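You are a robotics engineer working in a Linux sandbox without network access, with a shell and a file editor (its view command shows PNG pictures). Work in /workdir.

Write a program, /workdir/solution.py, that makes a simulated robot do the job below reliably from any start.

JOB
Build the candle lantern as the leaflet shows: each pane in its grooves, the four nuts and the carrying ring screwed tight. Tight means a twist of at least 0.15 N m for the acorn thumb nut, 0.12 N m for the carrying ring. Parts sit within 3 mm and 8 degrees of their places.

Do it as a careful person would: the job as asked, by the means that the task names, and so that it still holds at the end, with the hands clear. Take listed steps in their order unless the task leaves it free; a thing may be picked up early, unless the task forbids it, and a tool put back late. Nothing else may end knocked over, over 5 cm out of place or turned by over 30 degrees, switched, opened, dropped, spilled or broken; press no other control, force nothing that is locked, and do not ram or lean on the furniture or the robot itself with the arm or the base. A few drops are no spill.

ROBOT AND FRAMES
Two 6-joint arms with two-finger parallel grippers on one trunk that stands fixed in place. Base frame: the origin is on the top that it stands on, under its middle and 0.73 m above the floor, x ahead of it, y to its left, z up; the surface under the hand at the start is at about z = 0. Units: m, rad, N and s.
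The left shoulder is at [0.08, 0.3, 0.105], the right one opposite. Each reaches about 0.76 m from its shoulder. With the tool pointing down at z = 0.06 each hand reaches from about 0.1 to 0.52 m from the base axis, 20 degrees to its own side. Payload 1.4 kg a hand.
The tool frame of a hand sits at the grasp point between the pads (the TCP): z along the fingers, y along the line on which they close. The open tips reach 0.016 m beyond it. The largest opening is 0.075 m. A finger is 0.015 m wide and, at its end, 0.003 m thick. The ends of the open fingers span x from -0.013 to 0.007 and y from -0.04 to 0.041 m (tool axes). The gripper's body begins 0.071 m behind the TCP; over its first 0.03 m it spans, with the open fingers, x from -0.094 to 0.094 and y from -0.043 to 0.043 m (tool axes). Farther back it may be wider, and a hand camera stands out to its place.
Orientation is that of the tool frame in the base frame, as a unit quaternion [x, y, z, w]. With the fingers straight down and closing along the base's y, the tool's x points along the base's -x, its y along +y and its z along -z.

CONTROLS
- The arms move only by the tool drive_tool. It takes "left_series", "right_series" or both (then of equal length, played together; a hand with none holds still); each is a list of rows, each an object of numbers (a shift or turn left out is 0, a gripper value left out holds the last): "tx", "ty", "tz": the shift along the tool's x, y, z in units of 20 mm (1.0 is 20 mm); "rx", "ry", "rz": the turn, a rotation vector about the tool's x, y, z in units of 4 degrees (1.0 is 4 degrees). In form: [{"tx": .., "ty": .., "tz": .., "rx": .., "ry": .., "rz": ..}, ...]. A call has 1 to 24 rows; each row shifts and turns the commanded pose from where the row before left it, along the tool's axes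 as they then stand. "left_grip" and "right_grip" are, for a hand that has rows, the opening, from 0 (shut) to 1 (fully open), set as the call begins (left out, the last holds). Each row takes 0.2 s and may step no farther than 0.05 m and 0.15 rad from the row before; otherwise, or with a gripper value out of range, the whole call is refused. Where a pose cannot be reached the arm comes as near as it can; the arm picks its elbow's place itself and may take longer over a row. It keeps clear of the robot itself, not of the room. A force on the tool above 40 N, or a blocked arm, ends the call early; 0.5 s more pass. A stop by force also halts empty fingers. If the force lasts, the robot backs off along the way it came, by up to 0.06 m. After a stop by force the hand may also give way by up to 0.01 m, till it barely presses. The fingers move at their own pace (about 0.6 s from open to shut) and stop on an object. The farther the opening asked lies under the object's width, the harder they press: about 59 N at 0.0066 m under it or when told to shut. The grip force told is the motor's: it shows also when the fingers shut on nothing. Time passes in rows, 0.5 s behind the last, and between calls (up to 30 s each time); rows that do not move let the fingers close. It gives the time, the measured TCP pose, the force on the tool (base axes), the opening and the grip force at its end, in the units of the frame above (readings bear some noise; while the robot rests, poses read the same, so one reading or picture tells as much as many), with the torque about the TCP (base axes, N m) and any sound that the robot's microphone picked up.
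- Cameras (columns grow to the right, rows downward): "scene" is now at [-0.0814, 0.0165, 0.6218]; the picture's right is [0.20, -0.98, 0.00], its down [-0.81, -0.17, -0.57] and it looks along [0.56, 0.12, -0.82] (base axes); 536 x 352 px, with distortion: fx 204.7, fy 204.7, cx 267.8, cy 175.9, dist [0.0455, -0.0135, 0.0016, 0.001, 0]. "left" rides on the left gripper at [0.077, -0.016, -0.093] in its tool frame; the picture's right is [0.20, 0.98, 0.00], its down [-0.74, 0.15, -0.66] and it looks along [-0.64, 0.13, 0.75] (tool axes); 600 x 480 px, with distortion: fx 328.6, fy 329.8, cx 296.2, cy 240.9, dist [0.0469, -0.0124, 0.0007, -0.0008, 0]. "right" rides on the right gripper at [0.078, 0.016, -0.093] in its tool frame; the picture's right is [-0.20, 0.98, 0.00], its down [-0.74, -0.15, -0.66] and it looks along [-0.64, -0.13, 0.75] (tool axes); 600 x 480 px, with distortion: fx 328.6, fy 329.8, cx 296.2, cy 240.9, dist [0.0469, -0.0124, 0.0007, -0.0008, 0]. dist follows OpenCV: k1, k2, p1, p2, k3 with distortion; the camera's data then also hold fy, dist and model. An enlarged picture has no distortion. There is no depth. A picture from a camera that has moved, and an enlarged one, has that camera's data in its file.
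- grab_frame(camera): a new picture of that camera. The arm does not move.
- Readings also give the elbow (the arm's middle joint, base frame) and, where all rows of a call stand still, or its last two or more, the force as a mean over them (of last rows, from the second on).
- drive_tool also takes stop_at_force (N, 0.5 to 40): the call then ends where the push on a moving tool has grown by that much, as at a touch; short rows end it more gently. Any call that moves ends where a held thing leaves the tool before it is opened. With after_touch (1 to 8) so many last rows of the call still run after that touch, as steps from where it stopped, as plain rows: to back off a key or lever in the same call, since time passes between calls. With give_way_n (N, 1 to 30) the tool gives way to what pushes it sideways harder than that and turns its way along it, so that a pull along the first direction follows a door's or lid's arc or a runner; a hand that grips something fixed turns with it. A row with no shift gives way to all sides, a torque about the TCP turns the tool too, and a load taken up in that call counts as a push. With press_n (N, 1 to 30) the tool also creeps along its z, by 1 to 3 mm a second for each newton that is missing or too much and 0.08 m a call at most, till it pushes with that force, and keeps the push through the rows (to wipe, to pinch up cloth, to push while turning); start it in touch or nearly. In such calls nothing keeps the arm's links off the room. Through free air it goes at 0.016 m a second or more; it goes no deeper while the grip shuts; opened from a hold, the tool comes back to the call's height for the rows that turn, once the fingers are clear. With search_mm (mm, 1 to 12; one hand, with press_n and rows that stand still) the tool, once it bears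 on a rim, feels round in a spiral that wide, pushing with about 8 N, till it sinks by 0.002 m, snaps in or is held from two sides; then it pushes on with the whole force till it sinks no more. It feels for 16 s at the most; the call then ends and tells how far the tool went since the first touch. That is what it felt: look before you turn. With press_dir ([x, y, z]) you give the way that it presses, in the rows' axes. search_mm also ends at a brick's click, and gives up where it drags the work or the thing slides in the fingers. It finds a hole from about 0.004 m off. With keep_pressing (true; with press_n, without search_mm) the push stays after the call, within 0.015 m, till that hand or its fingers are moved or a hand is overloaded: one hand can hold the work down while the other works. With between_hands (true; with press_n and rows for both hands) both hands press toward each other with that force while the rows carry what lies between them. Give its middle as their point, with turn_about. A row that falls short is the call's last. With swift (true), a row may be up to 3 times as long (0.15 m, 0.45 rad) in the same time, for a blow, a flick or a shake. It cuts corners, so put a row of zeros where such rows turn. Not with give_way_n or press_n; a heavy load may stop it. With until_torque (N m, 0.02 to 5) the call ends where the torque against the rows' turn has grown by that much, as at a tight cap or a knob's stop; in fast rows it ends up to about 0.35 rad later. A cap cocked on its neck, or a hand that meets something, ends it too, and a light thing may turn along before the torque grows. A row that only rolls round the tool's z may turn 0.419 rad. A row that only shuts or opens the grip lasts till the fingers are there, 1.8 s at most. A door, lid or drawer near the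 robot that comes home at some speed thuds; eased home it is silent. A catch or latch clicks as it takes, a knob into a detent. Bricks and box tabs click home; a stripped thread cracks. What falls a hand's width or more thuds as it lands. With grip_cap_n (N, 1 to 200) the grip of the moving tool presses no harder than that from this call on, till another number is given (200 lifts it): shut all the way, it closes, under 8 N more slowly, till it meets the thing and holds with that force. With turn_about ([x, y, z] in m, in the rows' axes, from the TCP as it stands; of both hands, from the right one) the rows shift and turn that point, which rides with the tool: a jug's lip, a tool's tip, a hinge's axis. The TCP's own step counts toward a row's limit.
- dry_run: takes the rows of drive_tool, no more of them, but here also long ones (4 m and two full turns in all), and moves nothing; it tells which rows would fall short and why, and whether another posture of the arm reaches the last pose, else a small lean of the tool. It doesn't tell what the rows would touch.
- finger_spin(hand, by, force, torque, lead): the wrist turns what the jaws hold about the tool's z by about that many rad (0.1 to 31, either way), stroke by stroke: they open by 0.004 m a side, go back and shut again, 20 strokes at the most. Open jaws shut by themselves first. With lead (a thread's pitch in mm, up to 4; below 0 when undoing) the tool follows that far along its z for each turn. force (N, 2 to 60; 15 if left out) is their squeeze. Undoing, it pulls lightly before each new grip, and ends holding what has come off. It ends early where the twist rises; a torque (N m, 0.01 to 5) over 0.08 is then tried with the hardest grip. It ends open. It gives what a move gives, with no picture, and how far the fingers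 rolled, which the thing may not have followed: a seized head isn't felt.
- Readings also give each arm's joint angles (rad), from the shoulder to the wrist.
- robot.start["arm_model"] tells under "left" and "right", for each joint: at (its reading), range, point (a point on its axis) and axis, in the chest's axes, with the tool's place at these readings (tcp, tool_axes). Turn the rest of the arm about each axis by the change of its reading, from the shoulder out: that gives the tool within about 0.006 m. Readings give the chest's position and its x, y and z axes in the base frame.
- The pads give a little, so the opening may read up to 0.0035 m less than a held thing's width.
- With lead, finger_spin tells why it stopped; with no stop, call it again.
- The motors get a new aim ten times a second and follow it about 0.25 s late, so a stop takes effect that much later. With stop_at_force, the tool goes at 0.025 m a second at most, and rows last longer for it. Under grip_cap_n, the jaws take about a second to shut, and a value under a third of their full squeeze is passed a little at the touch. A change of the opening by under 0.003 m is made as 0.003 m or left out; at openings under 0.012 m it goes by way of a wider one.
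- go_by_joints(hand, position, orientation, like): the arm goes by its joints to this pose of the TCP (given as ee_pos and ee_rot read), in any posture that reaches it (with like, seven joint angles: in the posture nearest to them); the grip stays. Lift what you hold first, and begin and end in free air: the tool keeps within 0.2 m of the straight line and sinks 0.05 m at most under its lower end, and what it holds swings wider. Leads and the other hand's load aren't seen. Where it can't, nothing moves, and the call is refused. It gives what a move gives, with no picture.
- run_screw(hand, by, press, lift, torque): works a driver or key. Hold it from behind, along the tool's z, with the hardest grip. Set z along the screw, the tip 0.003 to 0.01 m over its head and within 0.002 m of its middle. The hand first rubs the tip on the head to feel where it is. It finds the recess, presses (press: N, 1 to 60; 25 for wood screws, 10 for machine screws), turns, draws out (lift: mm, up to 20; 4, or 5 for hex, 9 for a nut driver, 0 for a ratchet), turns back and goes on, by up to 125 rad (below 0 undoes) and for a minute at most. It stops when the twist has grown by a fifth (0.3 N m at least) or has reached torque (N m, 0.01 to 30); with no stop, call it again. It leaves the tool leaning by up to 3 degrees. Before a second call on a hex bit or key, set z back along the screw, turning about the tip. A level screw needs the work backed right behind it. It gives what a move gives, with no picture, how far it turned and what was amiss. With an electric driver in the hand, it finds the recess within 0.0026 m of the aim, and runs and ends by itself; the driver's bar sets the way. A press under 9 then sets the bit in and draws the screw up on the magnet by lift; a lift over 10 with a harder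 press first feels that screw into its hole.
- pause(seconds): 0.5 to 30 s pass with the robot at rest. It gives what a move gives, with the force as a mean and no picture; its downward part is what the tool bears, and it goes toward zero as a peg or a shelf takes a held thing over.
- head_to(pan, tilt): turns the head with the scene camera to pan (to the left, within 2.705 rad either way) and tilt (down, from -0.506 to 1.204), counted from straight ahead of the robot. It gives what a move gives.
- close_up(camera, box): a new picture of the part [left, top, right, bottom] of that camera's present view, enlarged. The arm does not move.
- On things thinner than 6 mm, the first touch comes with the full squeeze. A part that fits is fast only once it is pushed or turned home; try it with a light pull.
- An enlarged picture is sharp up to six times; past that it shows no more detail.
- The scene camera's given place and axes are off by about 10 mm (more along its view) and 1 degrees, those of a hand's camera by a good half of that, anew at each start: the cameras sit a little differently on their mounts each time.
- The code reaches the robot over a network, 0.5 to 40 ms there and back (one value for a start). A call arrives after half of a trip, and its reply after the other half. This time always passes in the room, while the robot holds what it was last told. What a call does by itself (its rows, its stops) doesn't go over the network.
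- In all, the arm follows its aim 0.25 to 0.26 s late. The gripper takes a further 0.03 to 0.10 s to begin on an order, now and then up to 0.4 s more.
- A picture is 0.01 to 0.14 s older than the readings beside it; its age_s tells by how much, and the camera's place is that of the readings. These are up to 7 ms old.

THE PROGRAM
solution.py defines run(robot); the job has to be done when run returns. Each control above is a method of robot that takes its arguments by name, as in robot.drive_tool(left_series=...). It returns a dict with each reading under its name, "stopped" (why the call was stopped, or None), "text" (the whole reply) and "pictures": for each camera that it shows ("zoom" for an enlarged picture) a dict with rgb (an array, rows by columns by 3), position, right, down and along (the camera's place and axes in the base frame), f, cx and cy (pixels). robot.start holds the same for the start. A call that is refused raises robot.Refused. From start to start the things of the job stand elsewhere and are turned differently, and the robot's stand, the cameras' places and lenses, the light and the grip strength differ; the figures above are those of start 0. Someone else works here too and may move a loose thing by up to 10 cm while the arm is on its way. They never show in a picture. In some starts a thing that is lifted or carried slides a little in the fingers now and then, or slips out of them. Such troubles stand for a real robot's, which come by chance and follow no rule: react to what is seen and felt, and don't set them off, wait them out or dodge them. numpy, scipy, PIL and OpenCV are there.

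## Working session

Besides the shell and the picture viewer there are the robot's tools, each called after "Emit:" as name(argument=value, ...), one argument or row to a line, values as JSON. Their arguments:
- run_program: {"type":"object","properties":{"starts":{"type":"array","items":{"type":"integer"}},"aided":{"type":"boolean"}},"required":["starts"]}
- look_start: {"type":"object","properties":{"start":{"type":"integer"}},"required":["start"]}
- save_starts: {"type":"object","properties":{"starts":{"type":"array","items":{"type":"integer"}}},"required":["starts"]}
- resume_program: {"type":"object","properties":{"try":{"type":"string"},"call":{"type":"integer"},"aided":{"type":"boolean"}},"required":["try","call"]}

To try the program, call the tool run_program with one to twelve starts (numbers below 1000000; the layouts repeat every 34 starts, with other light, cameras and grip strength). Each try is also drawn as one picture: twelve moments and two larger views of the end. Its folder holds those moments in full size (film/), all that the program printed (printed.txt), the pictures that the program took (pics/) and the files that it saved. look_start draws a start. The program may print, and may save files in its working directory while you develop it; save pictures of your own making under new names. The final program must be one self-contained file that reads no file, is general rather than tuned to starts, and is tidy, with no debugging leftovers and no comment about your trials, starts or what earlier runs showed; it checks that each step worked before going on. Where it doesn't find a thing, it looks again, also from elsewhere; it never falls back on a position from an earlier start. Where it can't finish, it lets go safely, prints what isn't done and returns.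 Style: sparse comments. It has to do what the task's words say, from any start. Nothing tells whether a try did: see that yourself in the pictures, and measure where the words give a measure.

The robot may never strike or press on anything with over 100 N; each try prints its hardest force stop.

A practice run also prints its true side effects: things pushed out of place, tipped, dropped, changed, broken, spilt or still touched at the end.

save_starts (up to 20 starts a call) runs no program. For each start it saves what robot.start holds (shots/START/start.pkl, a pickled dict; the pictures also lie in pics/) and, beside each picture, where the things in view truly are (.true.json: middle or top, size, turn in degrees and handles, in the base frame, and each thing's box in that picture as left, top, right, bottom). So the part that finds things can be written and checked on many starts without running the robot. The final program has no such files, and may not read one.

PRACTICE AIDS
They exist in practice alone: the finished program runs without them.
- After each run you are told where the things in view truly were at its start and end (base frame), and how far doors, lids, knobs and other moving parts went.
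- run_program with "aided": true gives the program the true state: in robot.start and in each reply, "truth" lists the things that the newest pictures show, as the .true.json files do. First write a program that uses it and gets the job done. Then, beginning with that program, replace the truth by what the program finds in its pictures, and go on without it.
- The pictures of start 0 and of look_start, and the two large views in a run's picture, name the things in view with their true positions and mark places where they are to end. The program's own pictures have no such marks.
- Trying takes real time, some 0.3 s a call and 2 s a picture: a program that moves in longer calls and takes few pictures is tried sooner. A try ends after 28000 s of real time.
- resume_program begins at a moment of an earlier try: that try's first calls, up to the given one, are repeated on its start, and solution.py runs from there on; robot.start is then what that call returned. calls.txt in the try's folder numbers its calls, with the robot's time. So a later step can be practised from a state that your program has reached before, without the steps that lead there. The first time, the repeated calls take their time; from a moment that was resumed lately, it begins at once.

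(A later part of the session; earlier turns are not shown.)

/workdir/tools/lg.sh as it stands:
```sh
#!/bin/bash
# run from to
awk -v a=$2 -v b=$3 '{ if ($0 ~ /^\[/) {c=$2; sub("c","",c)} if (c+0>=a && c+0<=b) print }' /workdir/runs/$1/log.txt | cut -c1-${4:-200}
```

```bash
cd /workdir; tools/lg.sh 043_start48 545 600 250 | grep -v -E "near grip|at grip" | head -40; echo; tools/lg.sh 043_start46 605 640 200 | head -20; echo;  tools/lg.sh 043_start49 605 640 180 | head -24
```

```text
[743 c545 1475s cpu127] inspect pane [0.89, 0.9, 0.88, 0.76, 0.98, 0.95] 0.167 [ 1.03  0.44 -1.58  0.24 -0.02  0.03] [-0.57 -0.75  1.69 -0.23  0.31  0.12] [-0.1   0.06 -0.02 -0.05 -0.03 -0.03]
[744 c545 1476s cpu127] miss [ 1.15  0.1  -0.09  0.08 -0.11 -0.09] [-2.1 -4.3 -5.9]
[745 c546 1484s cpu127] miss [ 0.65 -0.09  1.78 -0.01  0.2  -0.18] [0.2 0.4 0.7]
[746 c547 1486s cpu127] miss [-0.62  0.02  1.56 -0.    0.36 -0.07] [ 0.  -0.2  0.4]
[747 c548 1490s cpu127] miss [-0.27  0.09  3.12  0.05  0.22 -0.05] [ 0.  -1.1  3.5]
[748 c549 1492s cpu127] miss [-0.27  0.09  1.12  0.05  0.22 -0.05] [0.  0.  4.2]
[749 c554 1502s cpu128] sits pane 0.868 [-0.   -0.17 -0.84  0.09  0.9  -0.67]
[750 c554 1502s cpu128] done advance so1 ca1 po4 pa1 ro0 nu0 ri0
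[751 c554 1502s cpu128] plan pane 0.868 right [0.0, 1.44, 1.13, 0.83]
[752 c556 1508s cpu128] locate pane 0.855 [ 0.09  0.22  0.    0.29 -0.01 -0.42] [ 0.76 -0.13  0.81  0.01  0.28 -0.04]
[755 c559 1512s cpu128] locate pane 0.914 [ 0.06 -0.05  0.    0.1  -0.01  0.  ] [ 0.22  0.03  0.2  -0.    0.07  0.  ]
[760 c561 1515s cpu128] gripped pane 2.4 58.4
[763 c570 1544s cpu129] inspect pane [0.92, 0.92, 0.83, 0.97] 0.389 [-0.13 -0.13  0.55 -0.11  0.09  0.39] [ 0.42  0.25  0.64  0.06 -0.06 -0.01] [ 0.2  -0.11 -0.01  0.01 -0.02 -0.07]
   !! 572 drive_tool None ["left hand out of reach, approached as far as the arm can: row 19 (row 19: the arm can't take that pose from this posture; short by 0.021 m and 0.07 rad)"]
[764 c572 1568s cpu133] TROUBLE the left arm falls short
   !! 574 drive_tool None ['left hand out of reach, approached as far as the arm can: row 7 (row 7: joint 4 at its end (1 is at the shoulder); short by 0.012 m and 0.105 rad)']
[765 c574 1577s cpu135] TROUBLE the left arm falls short
   !! 575 drive_tool None ['left hand out of reach, approached as far as the arm can: row 1 (row 1: joint 4 at its end (1 is at the shoulder); short by 0.015 m and 0.035 rad)']
[766 c575 1582s cpu137] TROUBLE the left arm falls short
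[767 c575 1582s cpu137] relocate pane 1 [ 0.31 -0.37]
   !! 584 drive_tool None ['left hand out of reach, approached as far as the arm can: row 12 (row 12: joint 4 at its end (1 is at the shoulder); short by 0.005 m and 0.07 rad)']
[771 c584 1606s cpu137] TROUBLE the left arm falls short
[772 c594 1624s cpu138] base False 0.975 [ 0.31 -0.14  0.04  0.   -0.04  0.09]
[805 c594 1633s cpu144] survey {'roof': 1, 'pane': 3, 'post': 0, 'socket': 0, 'candle': 0, 'ring': 1, 'nut': 4}
[806 c596 1643s cpu144] examine pane
[809 c596 1643s cpu145] examined pane [ 0.31 -0.37  0.07] 1.35
[810 c596 1643s cpu145] plan pane 0.689 right [0.0, 0.97, 0.92, 0.66]
[811 c598 1650s cpu145] locate pane 0.891 [ 1.2   0.66  0.3   0.17 -0.54  0.2 ] [ 0.72 -0.42 -0.34  0.05  0.12 -0.03]

[599 c605 1723s cpu102] locate roof 0.822 [ 0.3   0.18 -0.   -0.01  0.   -0.06] [ 0.14 -0.12 -0.13 -0.04 -0.02  0.04]
[601 c606 1724s cpu102] near grip [-1.37 -1.29 -1.04  0.1   0.11  0.15]
[604 c607 1725s cpu102] at grip [-0.19 -0.27 -0.27  0.07  0.08  0.08]
[605 c608 1726s cpu102] gripped roof 39.2 59.9
[609 c614 1744s cpu103] inspect roof [0.4, 0.82, 0.0, 0.91] 0.83 [ -8.5   -0.43  -3.26  -1.83 -14.76   5.  ] [ 5.75  6.01  2.94  0.81 -0.78  2.31] [-0.72  0.68 -0.01 -0.03 -0.01  0.73]
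[610 c617 1769s cpu106] inspect roof [0.4, 0.84, 0.78, 0.0, 0.92, 0.92] 0.274 [ -5.17  -0.53  -3.    -1.15 -16.83   7.43] [ 4.73  4.54  2.51 -2.54 -0.96  1.97] [-0.73  0.32  0.    0.09  0.14  0.64]
[611 c617 1769s cpu106] TROUBLE the roof has turned in the fingers
[612 c628 1798s cpu106] base False 0.89 [-0.14  0.76 -0.   -0.03 -0.09  0.22]
[638 c628 1801s cpu109] survey {'roof': 0, 'pane': 0, 'post': 0, 'socket': 0, 'candle': 0, 'ring': 1, 'nut': 4}
[639 c628 1801s cpu109] plan roof 0.577 left [1.0, 0.0, 1.38, 1.48]
[642 c632 1813s cpu109] inspect roof [0.87, 0.95, 0.0, 0.94] 0.756 [ 5.39  0.65  2.59 -1.65 -0.25  1.7 ] [ 0.24  1.55  0.95  0.43  0.12 -0.02] [ 0.09 -0.23 -0.01 -0.01  0.03  0.1 ]
[643 c635 1826s cpu110] inspect roof [0.88, 0.95, 0.7, 0.0, 0.92, 0.88] 0.234 [ 5.37  0.68  2.57 -1.63 -0.23  1.68] [-0.4   0.93  0.01  0.59  0.38 -0.22] [ 0.07 -0.31 -0.03 -0.   -0.1   0.05]
[644 c635 1826s cpu110] miss [-3.48  3.1  -6.88  1.6   0.11 -0.71] [ 4.5 -5.8  1.5]

[581 c610 1738s cpu109] miss [ 1.06 -1.53  0.24 -0.11 -0.23 -0.05] [1.5 0.7 1.2]
[582 c611 1740s cpu109] miss [ 0.95 -0.6  -0.35  0.14 -0.34  0.16] [ 2.4 -1.6  1.4]
[583 c612 1743s cpu109] miss [ 4.64  0.12  4.01  0.11 -1.1  -0.07] [-0.2  0.4  4.6]
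[584 c613 1746s cpu109] miss [ 0.55  0.48 -0.14  0.15 -0.04  0.11] [-0.8  0.2 -0.5]
[585 c613 1746s cpu109] slot [-1.04  0.59  0.    0.    0.    0.2 ] 46.847 1.0 0.0
[588 c618 1753s cpu110] inspect pane [0.74, 0.96, 0.66, 0.38, 0.92, 0.91] 0.228 [-0.1   0.02  0.79  0.05  0.11  0.05] [ 0.39 -0.02  0.03 -0.5   0.12 -0.03] [-0.14  0.01 -0.02 -0.05
[589 c618 1753s cpu110] miss [-0.21  1.25 -1.05  0.2   0.1   0.47] [ 1.  -1.8  1.3]
[595 c626 1764s cpu112] inspect pane [0.68, 0.93, 0.67, 0.2, 0.92, 0.92] 0.224 [-0.06  0.12  0.16  0.02  0.12 -0.12] [ 0.15  0.73 -0.26 -0.26  0.02 -0.21] [-0.17 -0.03 -0.02 -0.02 
[596 c626 1764s cpu112] miss [-0.54  0.58 -0.18 -0.19  0.12  0.19] [-0.5  0.6  0.3]
[598 c630 1772s cpu114] inspect pane [0.66, 0.84, 0.67, 0.4, 0.92, 0.91] 0.233 [0.12 0.04 0.82 0.06 0.22 0.  ] [-0.04  0.62 -0.56 -0.5   0.11 -0.26] [-0.04 -0.1  -0.02 -0.03 -0.03 
[599 c630 1772s cpu114] miss [-0.86  0.29 -0.07  0.17  0.28  0.72] [ 1.7 -0.7  2. ]
[601 c632 1778s cpu114] miss [0.3  0.65 0.1  0.38 0.1  0.03] [-0.2 -0.5  1.8]
[602 c633 1780s cpu114] miss [-0.05  1.42 -0.22  0.49  0.11  0.14] [ 1.8 -1.1  1. ]
[603 c634 1783s cpu114] miss [ 2.96  0.83  3.06  0.53 -0.93  0.09] [-1.2  1.5  1.2]
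[604 c635 1787s cpu114] miss [14.24  0.65  9.75  0.86 -3.27 -0.49] [-1.5  2.   1.3]
[605 c636 1791s cpu114] miss [-0.15  0.15 -0.76  0.3   0.09  0.27] [-0.7 -0.1  0.2]
[606 c636 1791s cpu114] slot [-1.15  0.75  0.    0.    0.    0.24] 46.761 1.0 0.8
```

```bash
cd /workdir && wc -l src/*.py && cat src/80_job.py && cat src/60_bench.py
```

```text
   152 src/10_geom.py
   248 src/20_shapes.py
   299 src/30_vision.py
    38 src/35_kin.py
   281 src/40_arm.py
   212 src/50_detect.py
   296 src/60_bench.py
    70 src/65_scout.py
   371 src/70_handle.py
   171 src/75_fit.py
   105 src/77_screw.py
   148 src/78_site.py
   155 src/80_job.py
  2546 total
# ------------------------------------------------------------------ the job

class Builder(Arranger):
    def __init__(self, robot):
        super().__init__(robot)
        self.tight = []

    @property
    def troubles(self):
        return Trouble, ValueError, self.robot.Refused

    def held(self):
        return [arm.load for arm in self.arms if arm.load]

    def find_grooves(self, post):
        """Looks at two faces of a lying post and turns its frame so that the grooves lie on +x and +y."""
        view = self.locate(self.peer(centre(post), post.pose[:3, Z]), post, 4)
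        eye = unit(apply(inv(post.pose), view.frame.pose[:3, 3]) - post.shape.core)
        across, along = np.meshgrid(np.linspace(-0.008, 0.008, 33), np.linspace(0.02, 0.105, 30))
        face = np.stack([POST_HALF + 0 * across, across, along], -1)
        grooved = np.zeros(4)
        for k, T in enumerate(FOUR_WAYS):
            if T[:3, X] @ eye > 0.3:
                shade = np.log(np.median(view.sample(view.project(apply(post.pose @ T, face)))[..., 0], 0))
                steps = abs(shade[3:] - shade[:-3])
                grooved[k] = np.clip(np.log(steps[7:-7].max() / 0.25), -1, 1)
                log("groove", k, T[:3, X] @ eye, T[:3, X] @ post.pose[2, :3], steps[7:-7].max(), np.r_[steps[:5], steps[-5:]].max())
        if np.count_nonzero(grooved) < 2:
            raise Trouble("the grooves of a post cannot be seen")
        post.T = post.T @ FOUR_WAYS[np.argmax(grooved + np.roll(grooved, -1) - np.roll(grooved, -2) - np.roll(grooved, -3))]
        post.shape = SHAPES["grooved post"]
        log("grooves", grooved)

    def next_part(self, name):
        parts = self.held() or self.loose(name) or self.search(name)
        part = max(parts, key=lambda part: max(c.ease.max() for c in self.beginnings(part)) + 0.3 * self.rng.random()
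                   + (part.parent is None))
        if part.shape is SHAPES["post"]:
            self.find_grooves(part)
        return part

    def build_in(self, name):
        part, step = self.next_part(name), STEPS[name]
        arm, seat = self.fetch(part, self.open_seats(name), step.top, step.turns)
        self.watching = False
        deep = step.top - step.entry > 0.05
        if name == "pane":
            seat = self.enter_grooves(arm, seat, step.entry, step.limit)
        else:
            if deep:
                self.line_up(arm, above(seat, step.top), 2, 0.001, 0.004)
            self.enter(arm, seat, step.entry, step.limit, step.depths)
        if name in TURNING:
            self.start_thread(arm, seat)
        else:
            self.put_home(arm, seat)
        if deep:
            self.rise(arm, step.top - HOVER)

    def lift_clear(self):
        """Raises each hand that is at work on the table or in the lantern."""
        for arm in self.arms:
            if arm.squeeze > 2 and not arm.load:
                arm.grip(arm.gap + 0.01)
            points = cloud_of(arm.fingers + [arm.load] * bool(arm.load))
            lowest = points[:, Z].min()
            room = min([lowest] + [cdist(points, cloud_of([f])).min() for f in self.things if f not in self.held()])
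            if room < 0.018 and lowest < ROD_TOP + 0.02:
                self.rise(arm, ROD_TOP + 0.02 - lowest, 0.25)

    def check_seat(self, part):
        """Takes it that a lost part has dropped, and looks whether it sits in a seat if it was over one."""
        part.put(above(part.pose, -cloud_of([part])[:, Z].min()))
        seats = self.open_seats(part.name)
        off = to_twist(inv(self.base.pose @ seats) @ part.pose)
        k = norm(off * (1, 1, 0, 0.02, 0.02, 0.02)).argmin()
        if norm(off[k, :2]) < 0.02:
            part.parent, part.T = self.base, seats[k]
            self.peer(apply(part.pose, part.shape.corners.max(0) * [0, 0, 1]))
            with contextlib.suppress(Lost):
                if not self.sits(part, seats[k]):
                    part.attach(None)

    def recover(self, trouble, afresh):
        """Gets the hands clear and looks at everything anew; to begin afresh, it first sets down what it holds."""
        self.lift_clear()
        if isinstance(trouble, Lost) and trouble.part in self.loose(trouble.part.name) and trouble.part is not self.base:
            self.check_seat(trouble.part)
        for part in self.held() * afresh:
            self.relocate(part)
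            self.lost[part.name] = part
        self.survey()

    def persist(self, action, *arguments):
        """Tries an action several times, in varied ways and with a new look at everything after each trouble."""
        last = None
        for attempt in range(8):
            self.variety = 0.5 * bool(attempt)
            try:
                if last:
                    self.recover(last, attempt % 3 == 0)
                action(*arguments)
                log("done", action.__name__, done=self)
                return
            except self.troubles as trouble:
                log("TROUBLE", trouble, trouble=trouble)
                last = trouble
                if isinstance(trouble, Lost):
                    self.lost[trouble.part.name] = trouble.part
        raise last

    def finished(self, name):
        return [f for f in self.seated(name) if name not in TURNING or f in self.tight]

    def advance(self, name):
        """Builds in one more part of this kind, or tightens one."""
        slack_parts = [f for f in self.seated(name) if f not in self.finished(name)]
        if slack_parts:
            self.tighten(slack_parts[0])
            self.tight.append(slack_parts[0])
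        elif len(self.seated(name)) < COUNTS[name]:
            self.build_in(name)

    def prepare(self):
        self.clear_the_view()
        self.persist(self.calibrate)

    def build(self):
        if not self.seated("socket"):
            self.persist(self.place_base)
        for name in STEPS:
            if name == "post" and not self.seated(name):
                self.persist(self.make_room, self.base.T[None])
            while len(self.finished(name)) < COUNTS[name]:
                self.persist(self.advance, name)
        for arm in self.arms:
            self.persist(self.park, arm)

    def give_up(self, trouble):
        """Sets down what the hands hold, takes them away and tells what is not done."""
        for action in [self.lift_clear] + [functools.partial(self.relocate, part) for part in self.held()] + [
                functools.partial(self.park, arm) for arm in self.arms]:
            with contextlib.suppress(*self.troubles):
                action()
        left = {name: COUNTS[name] - len(self.finished(name)) for name in STEPS}
        print(f"Stopped: {trouble}. Not done:", ", ".join(f"{count} x {name}" for name, count in left.items() if count))


def run(robot):
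    builder = Builder(robot)
    try:
        builder.prepare()
        builder.build()
    except builder.troubles as trouble:
        builder.give_up(trouble)
# ------------------------------------------------------------ moving about

PARKED = np.array([2.2, 0.3, 1.2, 0.9, 0, 0])
WAITING = np.array([0.2, -0.1, 1.3, 1.3, 0, 0])
NUDGES = np.array([(0.02, 0, 0.02), (-0.01, 0.017, 0.02), (-0.01, -0.017, 0.02)])
LEVERS = np.array([0.5, 0.5, 0.45, 0.28, 0.2, 0.12])
VARIETY = np.array([1.5, 1.3, 1, 1, 1.2, 0.7])


def above(T, height):
    return shift(z=height) @ T


def cloud_of(frames):
    return np.vstack([apply(f.pose, f.shape.cloud) for f in frames])


def sampled(corners, step=0.012):
    """Joint angles along a path with these corners."""
    length = np.r_[0, np.cumsum(norm(np.diff(corners, axis=0) * LEVERS) + 1e-9)]
    at = np.union1d(np.arange(0, length[-1], step), length)
    return np.column_stack([np.interp(at, length, column) for column in np.transpose(corners)])


def free_share(starts, targets, free):
    """The share of each straight joint path that is free, from its start on."""
    counts = (norm((targets - starts) * LEVERS) / 0.012).astype(int) + 1
    reached = counts.copy()
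    for stride in (5, 1):
        path = np.repeat(np.arange(len(counts)), reached // stride)
        step = np.concatenate([np.arange(stride - 1, count, stride) for count in reached])
        if len(path):
            blocked = ~free(starts[path] + (targets - starts)[path] * ((step + 1) / counts[path])[:, None])
            np.minimum.at(reached, path[blocked], step[blocked])
    return reached / counts


def connect(ends, free, rng):
    """The corners of a free joint path, found by growing a tree of paths from either end."""
    trees = [[[end]] for end in ends]
    for _ in range(40):
        fresh, tree = trees[0][-25:], trees[1]
        goals, tips = (np.array([path[-1] for path in paths]) for paths in (fresh, tree))
        apart = cdist(goals * LEVERS, tips * LEVERS)
        some = np.argsort(apart.min(1))[:10]
        nearest = apart[some].argmin(1)
        for i, j, share in zip(some, nearest, free_share(goals[some], tips[nearest], free)):
            if share == 1:
                corners = np.array(fresh[i] + tree[j][::-1])
                return corners if np.all(corners[0] == ends[0]) else corners[::-1]
        upward = rng.uniform(0.05, 0.8, (30, 1)) * rng.normal((0, -0.4, -0.4, 0, 0, 0), 1, (30, 6))
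        targets = rng.choice(np.r_[tips, ends], 30) + upward
        nearest = cdist(targets * LEVERS, tips * LEVERS).argmin(1)
        for j, target, share in zip(nearest, targets, free_share(tips[nearest], targets, free)):
            if share > 0:
                tree.append(tree[j] + [tips[j] + 0.85 * share * (target - tips[j])])
        trees.reverse()
    return None


def shortened(corners, free):
    """The shortest free path over points of this one."""
    if len(corners) == 2:
        return corners
    points = sampled(corners, norm(np.diff(corners, axis=0) * LEVERS).sum() / 9)
    i, j = np.triu_indices(len(points), 2)
    lengths = np.triu(cdist(points * LEVERS, points * LEVERS) + 0.03, 1)
    lengths[i, j] *= free_share(points[i], points[j], free) == 1
    before, path = dijkstra(lengths, indices=0, return_predecessors=True)[1], [len(points) - 1]
    while path[0]:
        path.insert(0, before[path[0]])
    return points[path]


class Bench:
    """The robot and what it knows of the things around it."""

    def __init__(self, robot):
        self.robot = robot
        self.left, self.right = self.arms = Arm(robot, "left", 1), Arm(robot, "right", -1)
        self.head = Camera(robot, "scene", Frame("scene camera"))
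        self.mast = Frame("mast", shape=MAST)
        self.base, self.things = None, []
        self.lost = {}
        self.watching = False
        self.variety = 0
        self.rng = np.random.default_rng(1)

    def other(self, arm):
        return self.right if arm is self.left else self.left

    def bodies(self):
        return self.things + [self.mast] + [b for arm in self.arms for b in arm.bodies + [arm.pedestal]]

    def obstacles(self, arm, ignore=(), with_other=True):
        other = self.other(arm)
        frames = [f for f in self.things if f not in ignore and f is not arm.load] + [self.mast]
        return np.r_[cloud_of(frames + (other.bodies if with_other else [])), apply(other.pedestal.pose, FENCE.cloud)]

    def route(self, arm, goal, gap):
        """A joint path that gains room and height as it leaves its ends."""
        points = self.obstacles(arm)
        load = arm.load and (arm.load.shape, inv(arm.hand.pose) @ arm.load.pose)
        ends = np.array([arm.q, goal])
        room, heights = np.minimum(arm.clearance(ends, points, gap, load), FAR), chain(arm.side, ends)[-1][:, 2, 3]

        def free(q):
            away = cdist(q * LEVERS, ends * LEVERS)
            good = slack(arm.side, q) > min(0.03, slack(arm.side, ends).min() - 0.001)
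            good &= chain(arm.side, q)[-1][:, 2, 3] > np.minimum((heights + 0.2 * away).min(1), 0.12) - 0.01
            needed = np.minimum((room - 0.3 * abs(room) + 0.12 * away).min(1), 0.019) - 0.001
            if good.any():
                good[good] = arm.clearance(q[good], points, gap, load) > needed[good]
            return good

        corners = connect(ends, free, self.rng)
        return None if corners is None else sampled(shortened(corners, free))

    def travel(self, arm, goal, gap=None, right_of_way=True):
        """Goes to these joint angles on a path that keeps clear of everything."""
        if norm((goal - arm.q) * LEVERS) < 0.002 and gap is None:
            return
        arm.fix = np.eye(4)
        arm.update(arm.q)
        width = max(arm.gap, gap or 0)
        path, other = self.route(arm, goal, width), self.other(arm)
        if path is None and right_of_way and not self.is_parked(other):
            self.travel(other, self.parking(other), right_of_way=False)
            path = self.route(arm, goal, width)
        if path is None:
            raise Trouble(f"the {arm.name} arm finds no free way")
        arm.lag = np.zeros(6)
        if arm.play(path[1:], 0.7 if arm.load else 1.0, gap=gap):
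            raise Trouble(f"the {arm.name} arm falls short")

    @staticmethod
    def parking(arm):
        return (WAITING if arm.load else PARKED) * [arm.side, 1, 1, 1, 1, 1]

    def is_parked(self, arm):
        return abs(arm.q - self.parking(arm)).max() < 0.1

    def park(self, arm):
        if not self.is_parked(arm):
            self.travel(arm, self.parking(arm))

    def clear_the_view(self):
        """Leaves the start pose upward, before anything is known of the table."""
        for arm in self.arms:
            t = np.linspace(0, 1, 21)[1:]
            place = flat(*arm.hand.pose[:2, 3], arm.q[0], arm.hand.pose[2, 3])
            tilt = turn(Y, -30 * DEG * np.clip(1.15 * t - 0.15, 0, 1))
            rising = arm.joints(above(place, (0.24 - place[2, 3]) * t) @ tilt @ inv(place) @ arm.hand.pose)
            arm.play(np.r_[rising, sampled([rising[-1], self.parking(arm)])])
            self.park(arm)
        self.robot.head_to(pan=0.0, tilt=1.05)
        self.head.frame.T = self.head.take().told

    def panorama(self, focal=600):
        """The table as the scene camera sees it, joined from enlarged pictures."""
        whole = self.head.take()
        uv = np.clip(whole.project(WORKSPACE), 0, whole.size)
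        low, high, tile = uv.min(0), uv.max(0), whole.size * whole.f[0] / focal * 1.1
        counts = np.ceil((high - low - 6) / (tile - 6)).astype(int)
        first = np.floor((low - whole.centre) / whole.f * focal)
        size = np.ceil((high - low) / whole.f * focal).astype(int)
        rgb = np.zeros((size[1], size[0], 3), np.uint8)
        for corner in np.column_stack(grid(*map(np.linspace, low, high - tile, counts))):
            view = self.head.take(np.r_[corner, corner + tile])
            scale = focal / view.f[0]
            matrix = np.c_[scale * np.eye(2), -scale * view.centre - first]
            (u0, v0), (u1, v1) = corner.astype(int), (corner + tile).astype(int)
            gain = np.median(whole.rgb[v0:v1, u0:u1], (0, 1)) / np.median(view.rgb, (0, 1))
            evened = np.clip(view.rgb * gain, 0, 255).astype(np.uint8)
            covered = cv2.warpAffine(np.full(evened.shape[:2], 255, np.uint8), matrix, size) == 255
            rgb[covered] = cv2.warpAffine(evened, matrix, size)[covered]
        axes = dict(zip(("right", "down", "along", "position"), view.told[:3].T))
        return View(dict(rgb=rgb, f=focal, cx=-first[0], cy=-first[1], **axes), self.head.frame)

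    def vantages(self, arm, point, distances, roll, stray=0):
        """Joint angles at which the hand camera sees the point past the fingertips, straying so far from their middle."""
        offset, count = point - SHOULDER[arm.side][:3, 3], 60000 if stray else 8000
        heading = np.arctan2(offset[1], offset[0]) + self.rng.uniform(-1, 1, count) * max(roll, 1.5)
        poses = tool(heading, self.rng.uniform(-0.2, 1.7, count)) @ turn(Z, self.rng.uniform(-roll, roll, count))
        camera = poses @ arm.camera.frame.T
        rays = unit([0, -0.33, 1] + stray * self.rng.uniform(-1, 1, (count, 3)) * [1, 0.3, 0])
        poses[:, :3, 3] = point - (camera[:, :3, :3] @ rays[..., None])[..., 0] * self.rng.uniform(*distances, (count, 1))
        poses[:, :3, 3] -= camera[:, :3, 3]
        q = arm.joints(poses)
        return q[slack(arm.side, q) > 0.08]

    def sight(self, calibration, arm, target, doubt):
        """Fits a picture of the target, taken with the arm's camera or else the scene's, and adds it to the calibration."""
        view = (arm.camera if arm else self.head).look(apply(target.pose, target.shape.corners))
        free = {arm.hand: doubt * spread(3, 3, 3, 0.8, 0.8, 0.8)} if arm else {self.head.frame: HEAD_ERRORS}
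        fit = Fit([view], [[target]], free, self.bodies())
        good = fit.quality(target) > 0.55
        log("sight", arm and arm.name, target.name, fit.quality(target), fit.x, fit=fit, keep=not good)
        if good:
            calibration.add(arm, target, fit.information(view, target))
        fit.undo()
        if calibration.sightings:
            self.misses = calibration.solve()
        return good

    def tour(self, arm, targets, count):
        """Very different postures from which the arm sees each of the targets, the most common one first."""
        points, stops = np.vstack([self.obstacles(arm) + d for d in NUDGES]), []
        for target, wanted in ((targets[-1], count // 3), (targets[0], count), (targets[-1], count)):
            q = self.vantages(arm, apply(target.pose, [0, 0, 0.04]), (0.23, 0.36), 1.5)
            hands = arm.frames(q)[-1]
            eyes = (hands @ arm.camera.frame.T)[:, :3, 3]
            q = q[(eyes[:, 2] > 0.12) & (hands[:, 2, 3] > 0.08) & (hands[:, 0, 3] < 0.5) & (q[:, 1] > -0.6)][:1500]
            q = q[arm.clearance(q, points) > 0.022]
            while len(q) and len(stops) < wanted:
                apart = norm((q[:, None] - ([stop[0] for stop in stops] or np.median(q, 0))) * VARIETY).min(1)
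                if stops and apart.max() < 0.5:
                    break
                stops.append((q[apart.argmax() if stops else apart.argmin()], target))
        return stops

    def calibrate(self):
        self.survey()
        targets = [self.base] + self.loose("roof")
        calibration = Calibration(self.arms, self.head, targets)
        for target in targets:
            self.sight(calibration, None, target, 1)
        for arm in self.arms:
            fit = Fit([arm.camera.whole], [arm.fingers], {arm.camera.frame: ARM_ERRORS[18:] * 1.3})
            if fit.quality(*arm.fingers) > 0.6:
                calibration.add_mount(arm, fit.information(arm.camera.whole, *arm.fingers))
            else:
                fit.undo()
            stops, seen = self.tour(arm, targets, 9), 0
            while stops:
                q, target = stops.pop(np.argmin([norm((q - arm.q) * LEVERS) for q, _ in stops]) if seen else 0)
                self.travel(arm, q)
                seen += self.sight(calibration, arm, target, (4, 2.5, 2, 1.5)[min(seen, 3)])
            self.park(arm)
            if seen < 5:
                raise Trouble(f"the {arm.name} camera does not see the base")
        self.survey()

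    def loose(self, name):
        return [f for f in self.things if f.name == name and (f.parent is None or f.parent.name == "rack")]

    def seated(self, name):
        return [f for f in self.things if f.name == name and f.parent is self.base]

    def survey(self):
        """Finds the base and everything that is neither built in nor held. What is not seen stays as last seen."""
        for arm in self.arms:
            self.park(arm)
        slots = [SLOTS[np.argmin([norm((slot - f.T)[:3, 3]) for slot in SLOTS])] for f in self.loose("pane") if f.parent]
        racks, leaflets = self.loose("rack"), self.loose("leaflet")
        earlier = [f for f in self.things if f in self.loose(f.name)]
        things = [f for f in self.things if f not in earlier]
        finder = Finder(self.panorama(), [f for f in self.bodies() if f not in earlier and f.parent is not self.base])
        things += (finder.find_leaflet() or leaflets) + [self.find_base(finder)]
        things += finder.find_rack(slots if racks else SLOTS, racks) or finder.adopt(racks, 1)
        for name, count in COUNTS.items():
            missing = count - sum(f.name == name for f in things)
            if missing > 0:
                found = finder.find(name, missing, name in self.lost)
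                unseen = [f for f in earlier if f.name == name and f is not self.lost.get(name)]
                unseen.sort(key=lambda f: finder.shows(centre(f)[None])[0])
                things += found + finder.adopt(unseen, missing - len(found))
        self.things = things
        log("survey", {name: len(self.loose(name)) for name in COUNTS})

    def find_base(self, finder):
        if self.base is None:
            found = finder.find("base", 1)
            if not found:
                raise Trouble("the lantern base is nowhere to be seen")
            self.base = found[0]
            Fit([finder.view], [found], {self.head.frame: HEAD_ERRORS, self.base: freedom(self.base, 3, 2)})
            return self.base
        base, before = self.base, self.base.T
        lantern = [base] + [f for f in self.things if f.parent is base]
        for wide in (False, True):
            places = [before]
            if wide:
                places = list(before @ turn(Z, degrees(-40, 40, 10)))
                places += [T @ quarter for _, T in finder.guesses(base.shape, RESTS["base"], 2) for quarter in FOUR_WAYS]
            rated = []
            for base.T in places:
                quality = finder.confirm(lantern, {base: freedom(base, 3 + 3 * wide, 2 + 2 * wide)})
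                rated.append((quality - 0.03 * abs(wrap(yaw_of(base.T) - yaw_of(before))), base.T))
            quality, base.T = max(rated, key=lambda item: item[0])
            log("base", wide, quality, mmdeg(to_twist(inv(before) @ base.T)))
            if quality > (0.5 if wide else 0.65):
                finder.known += lantern
                return base
        base.T = before
        raise Trouble("the lantern is nowhere to be seen")
```

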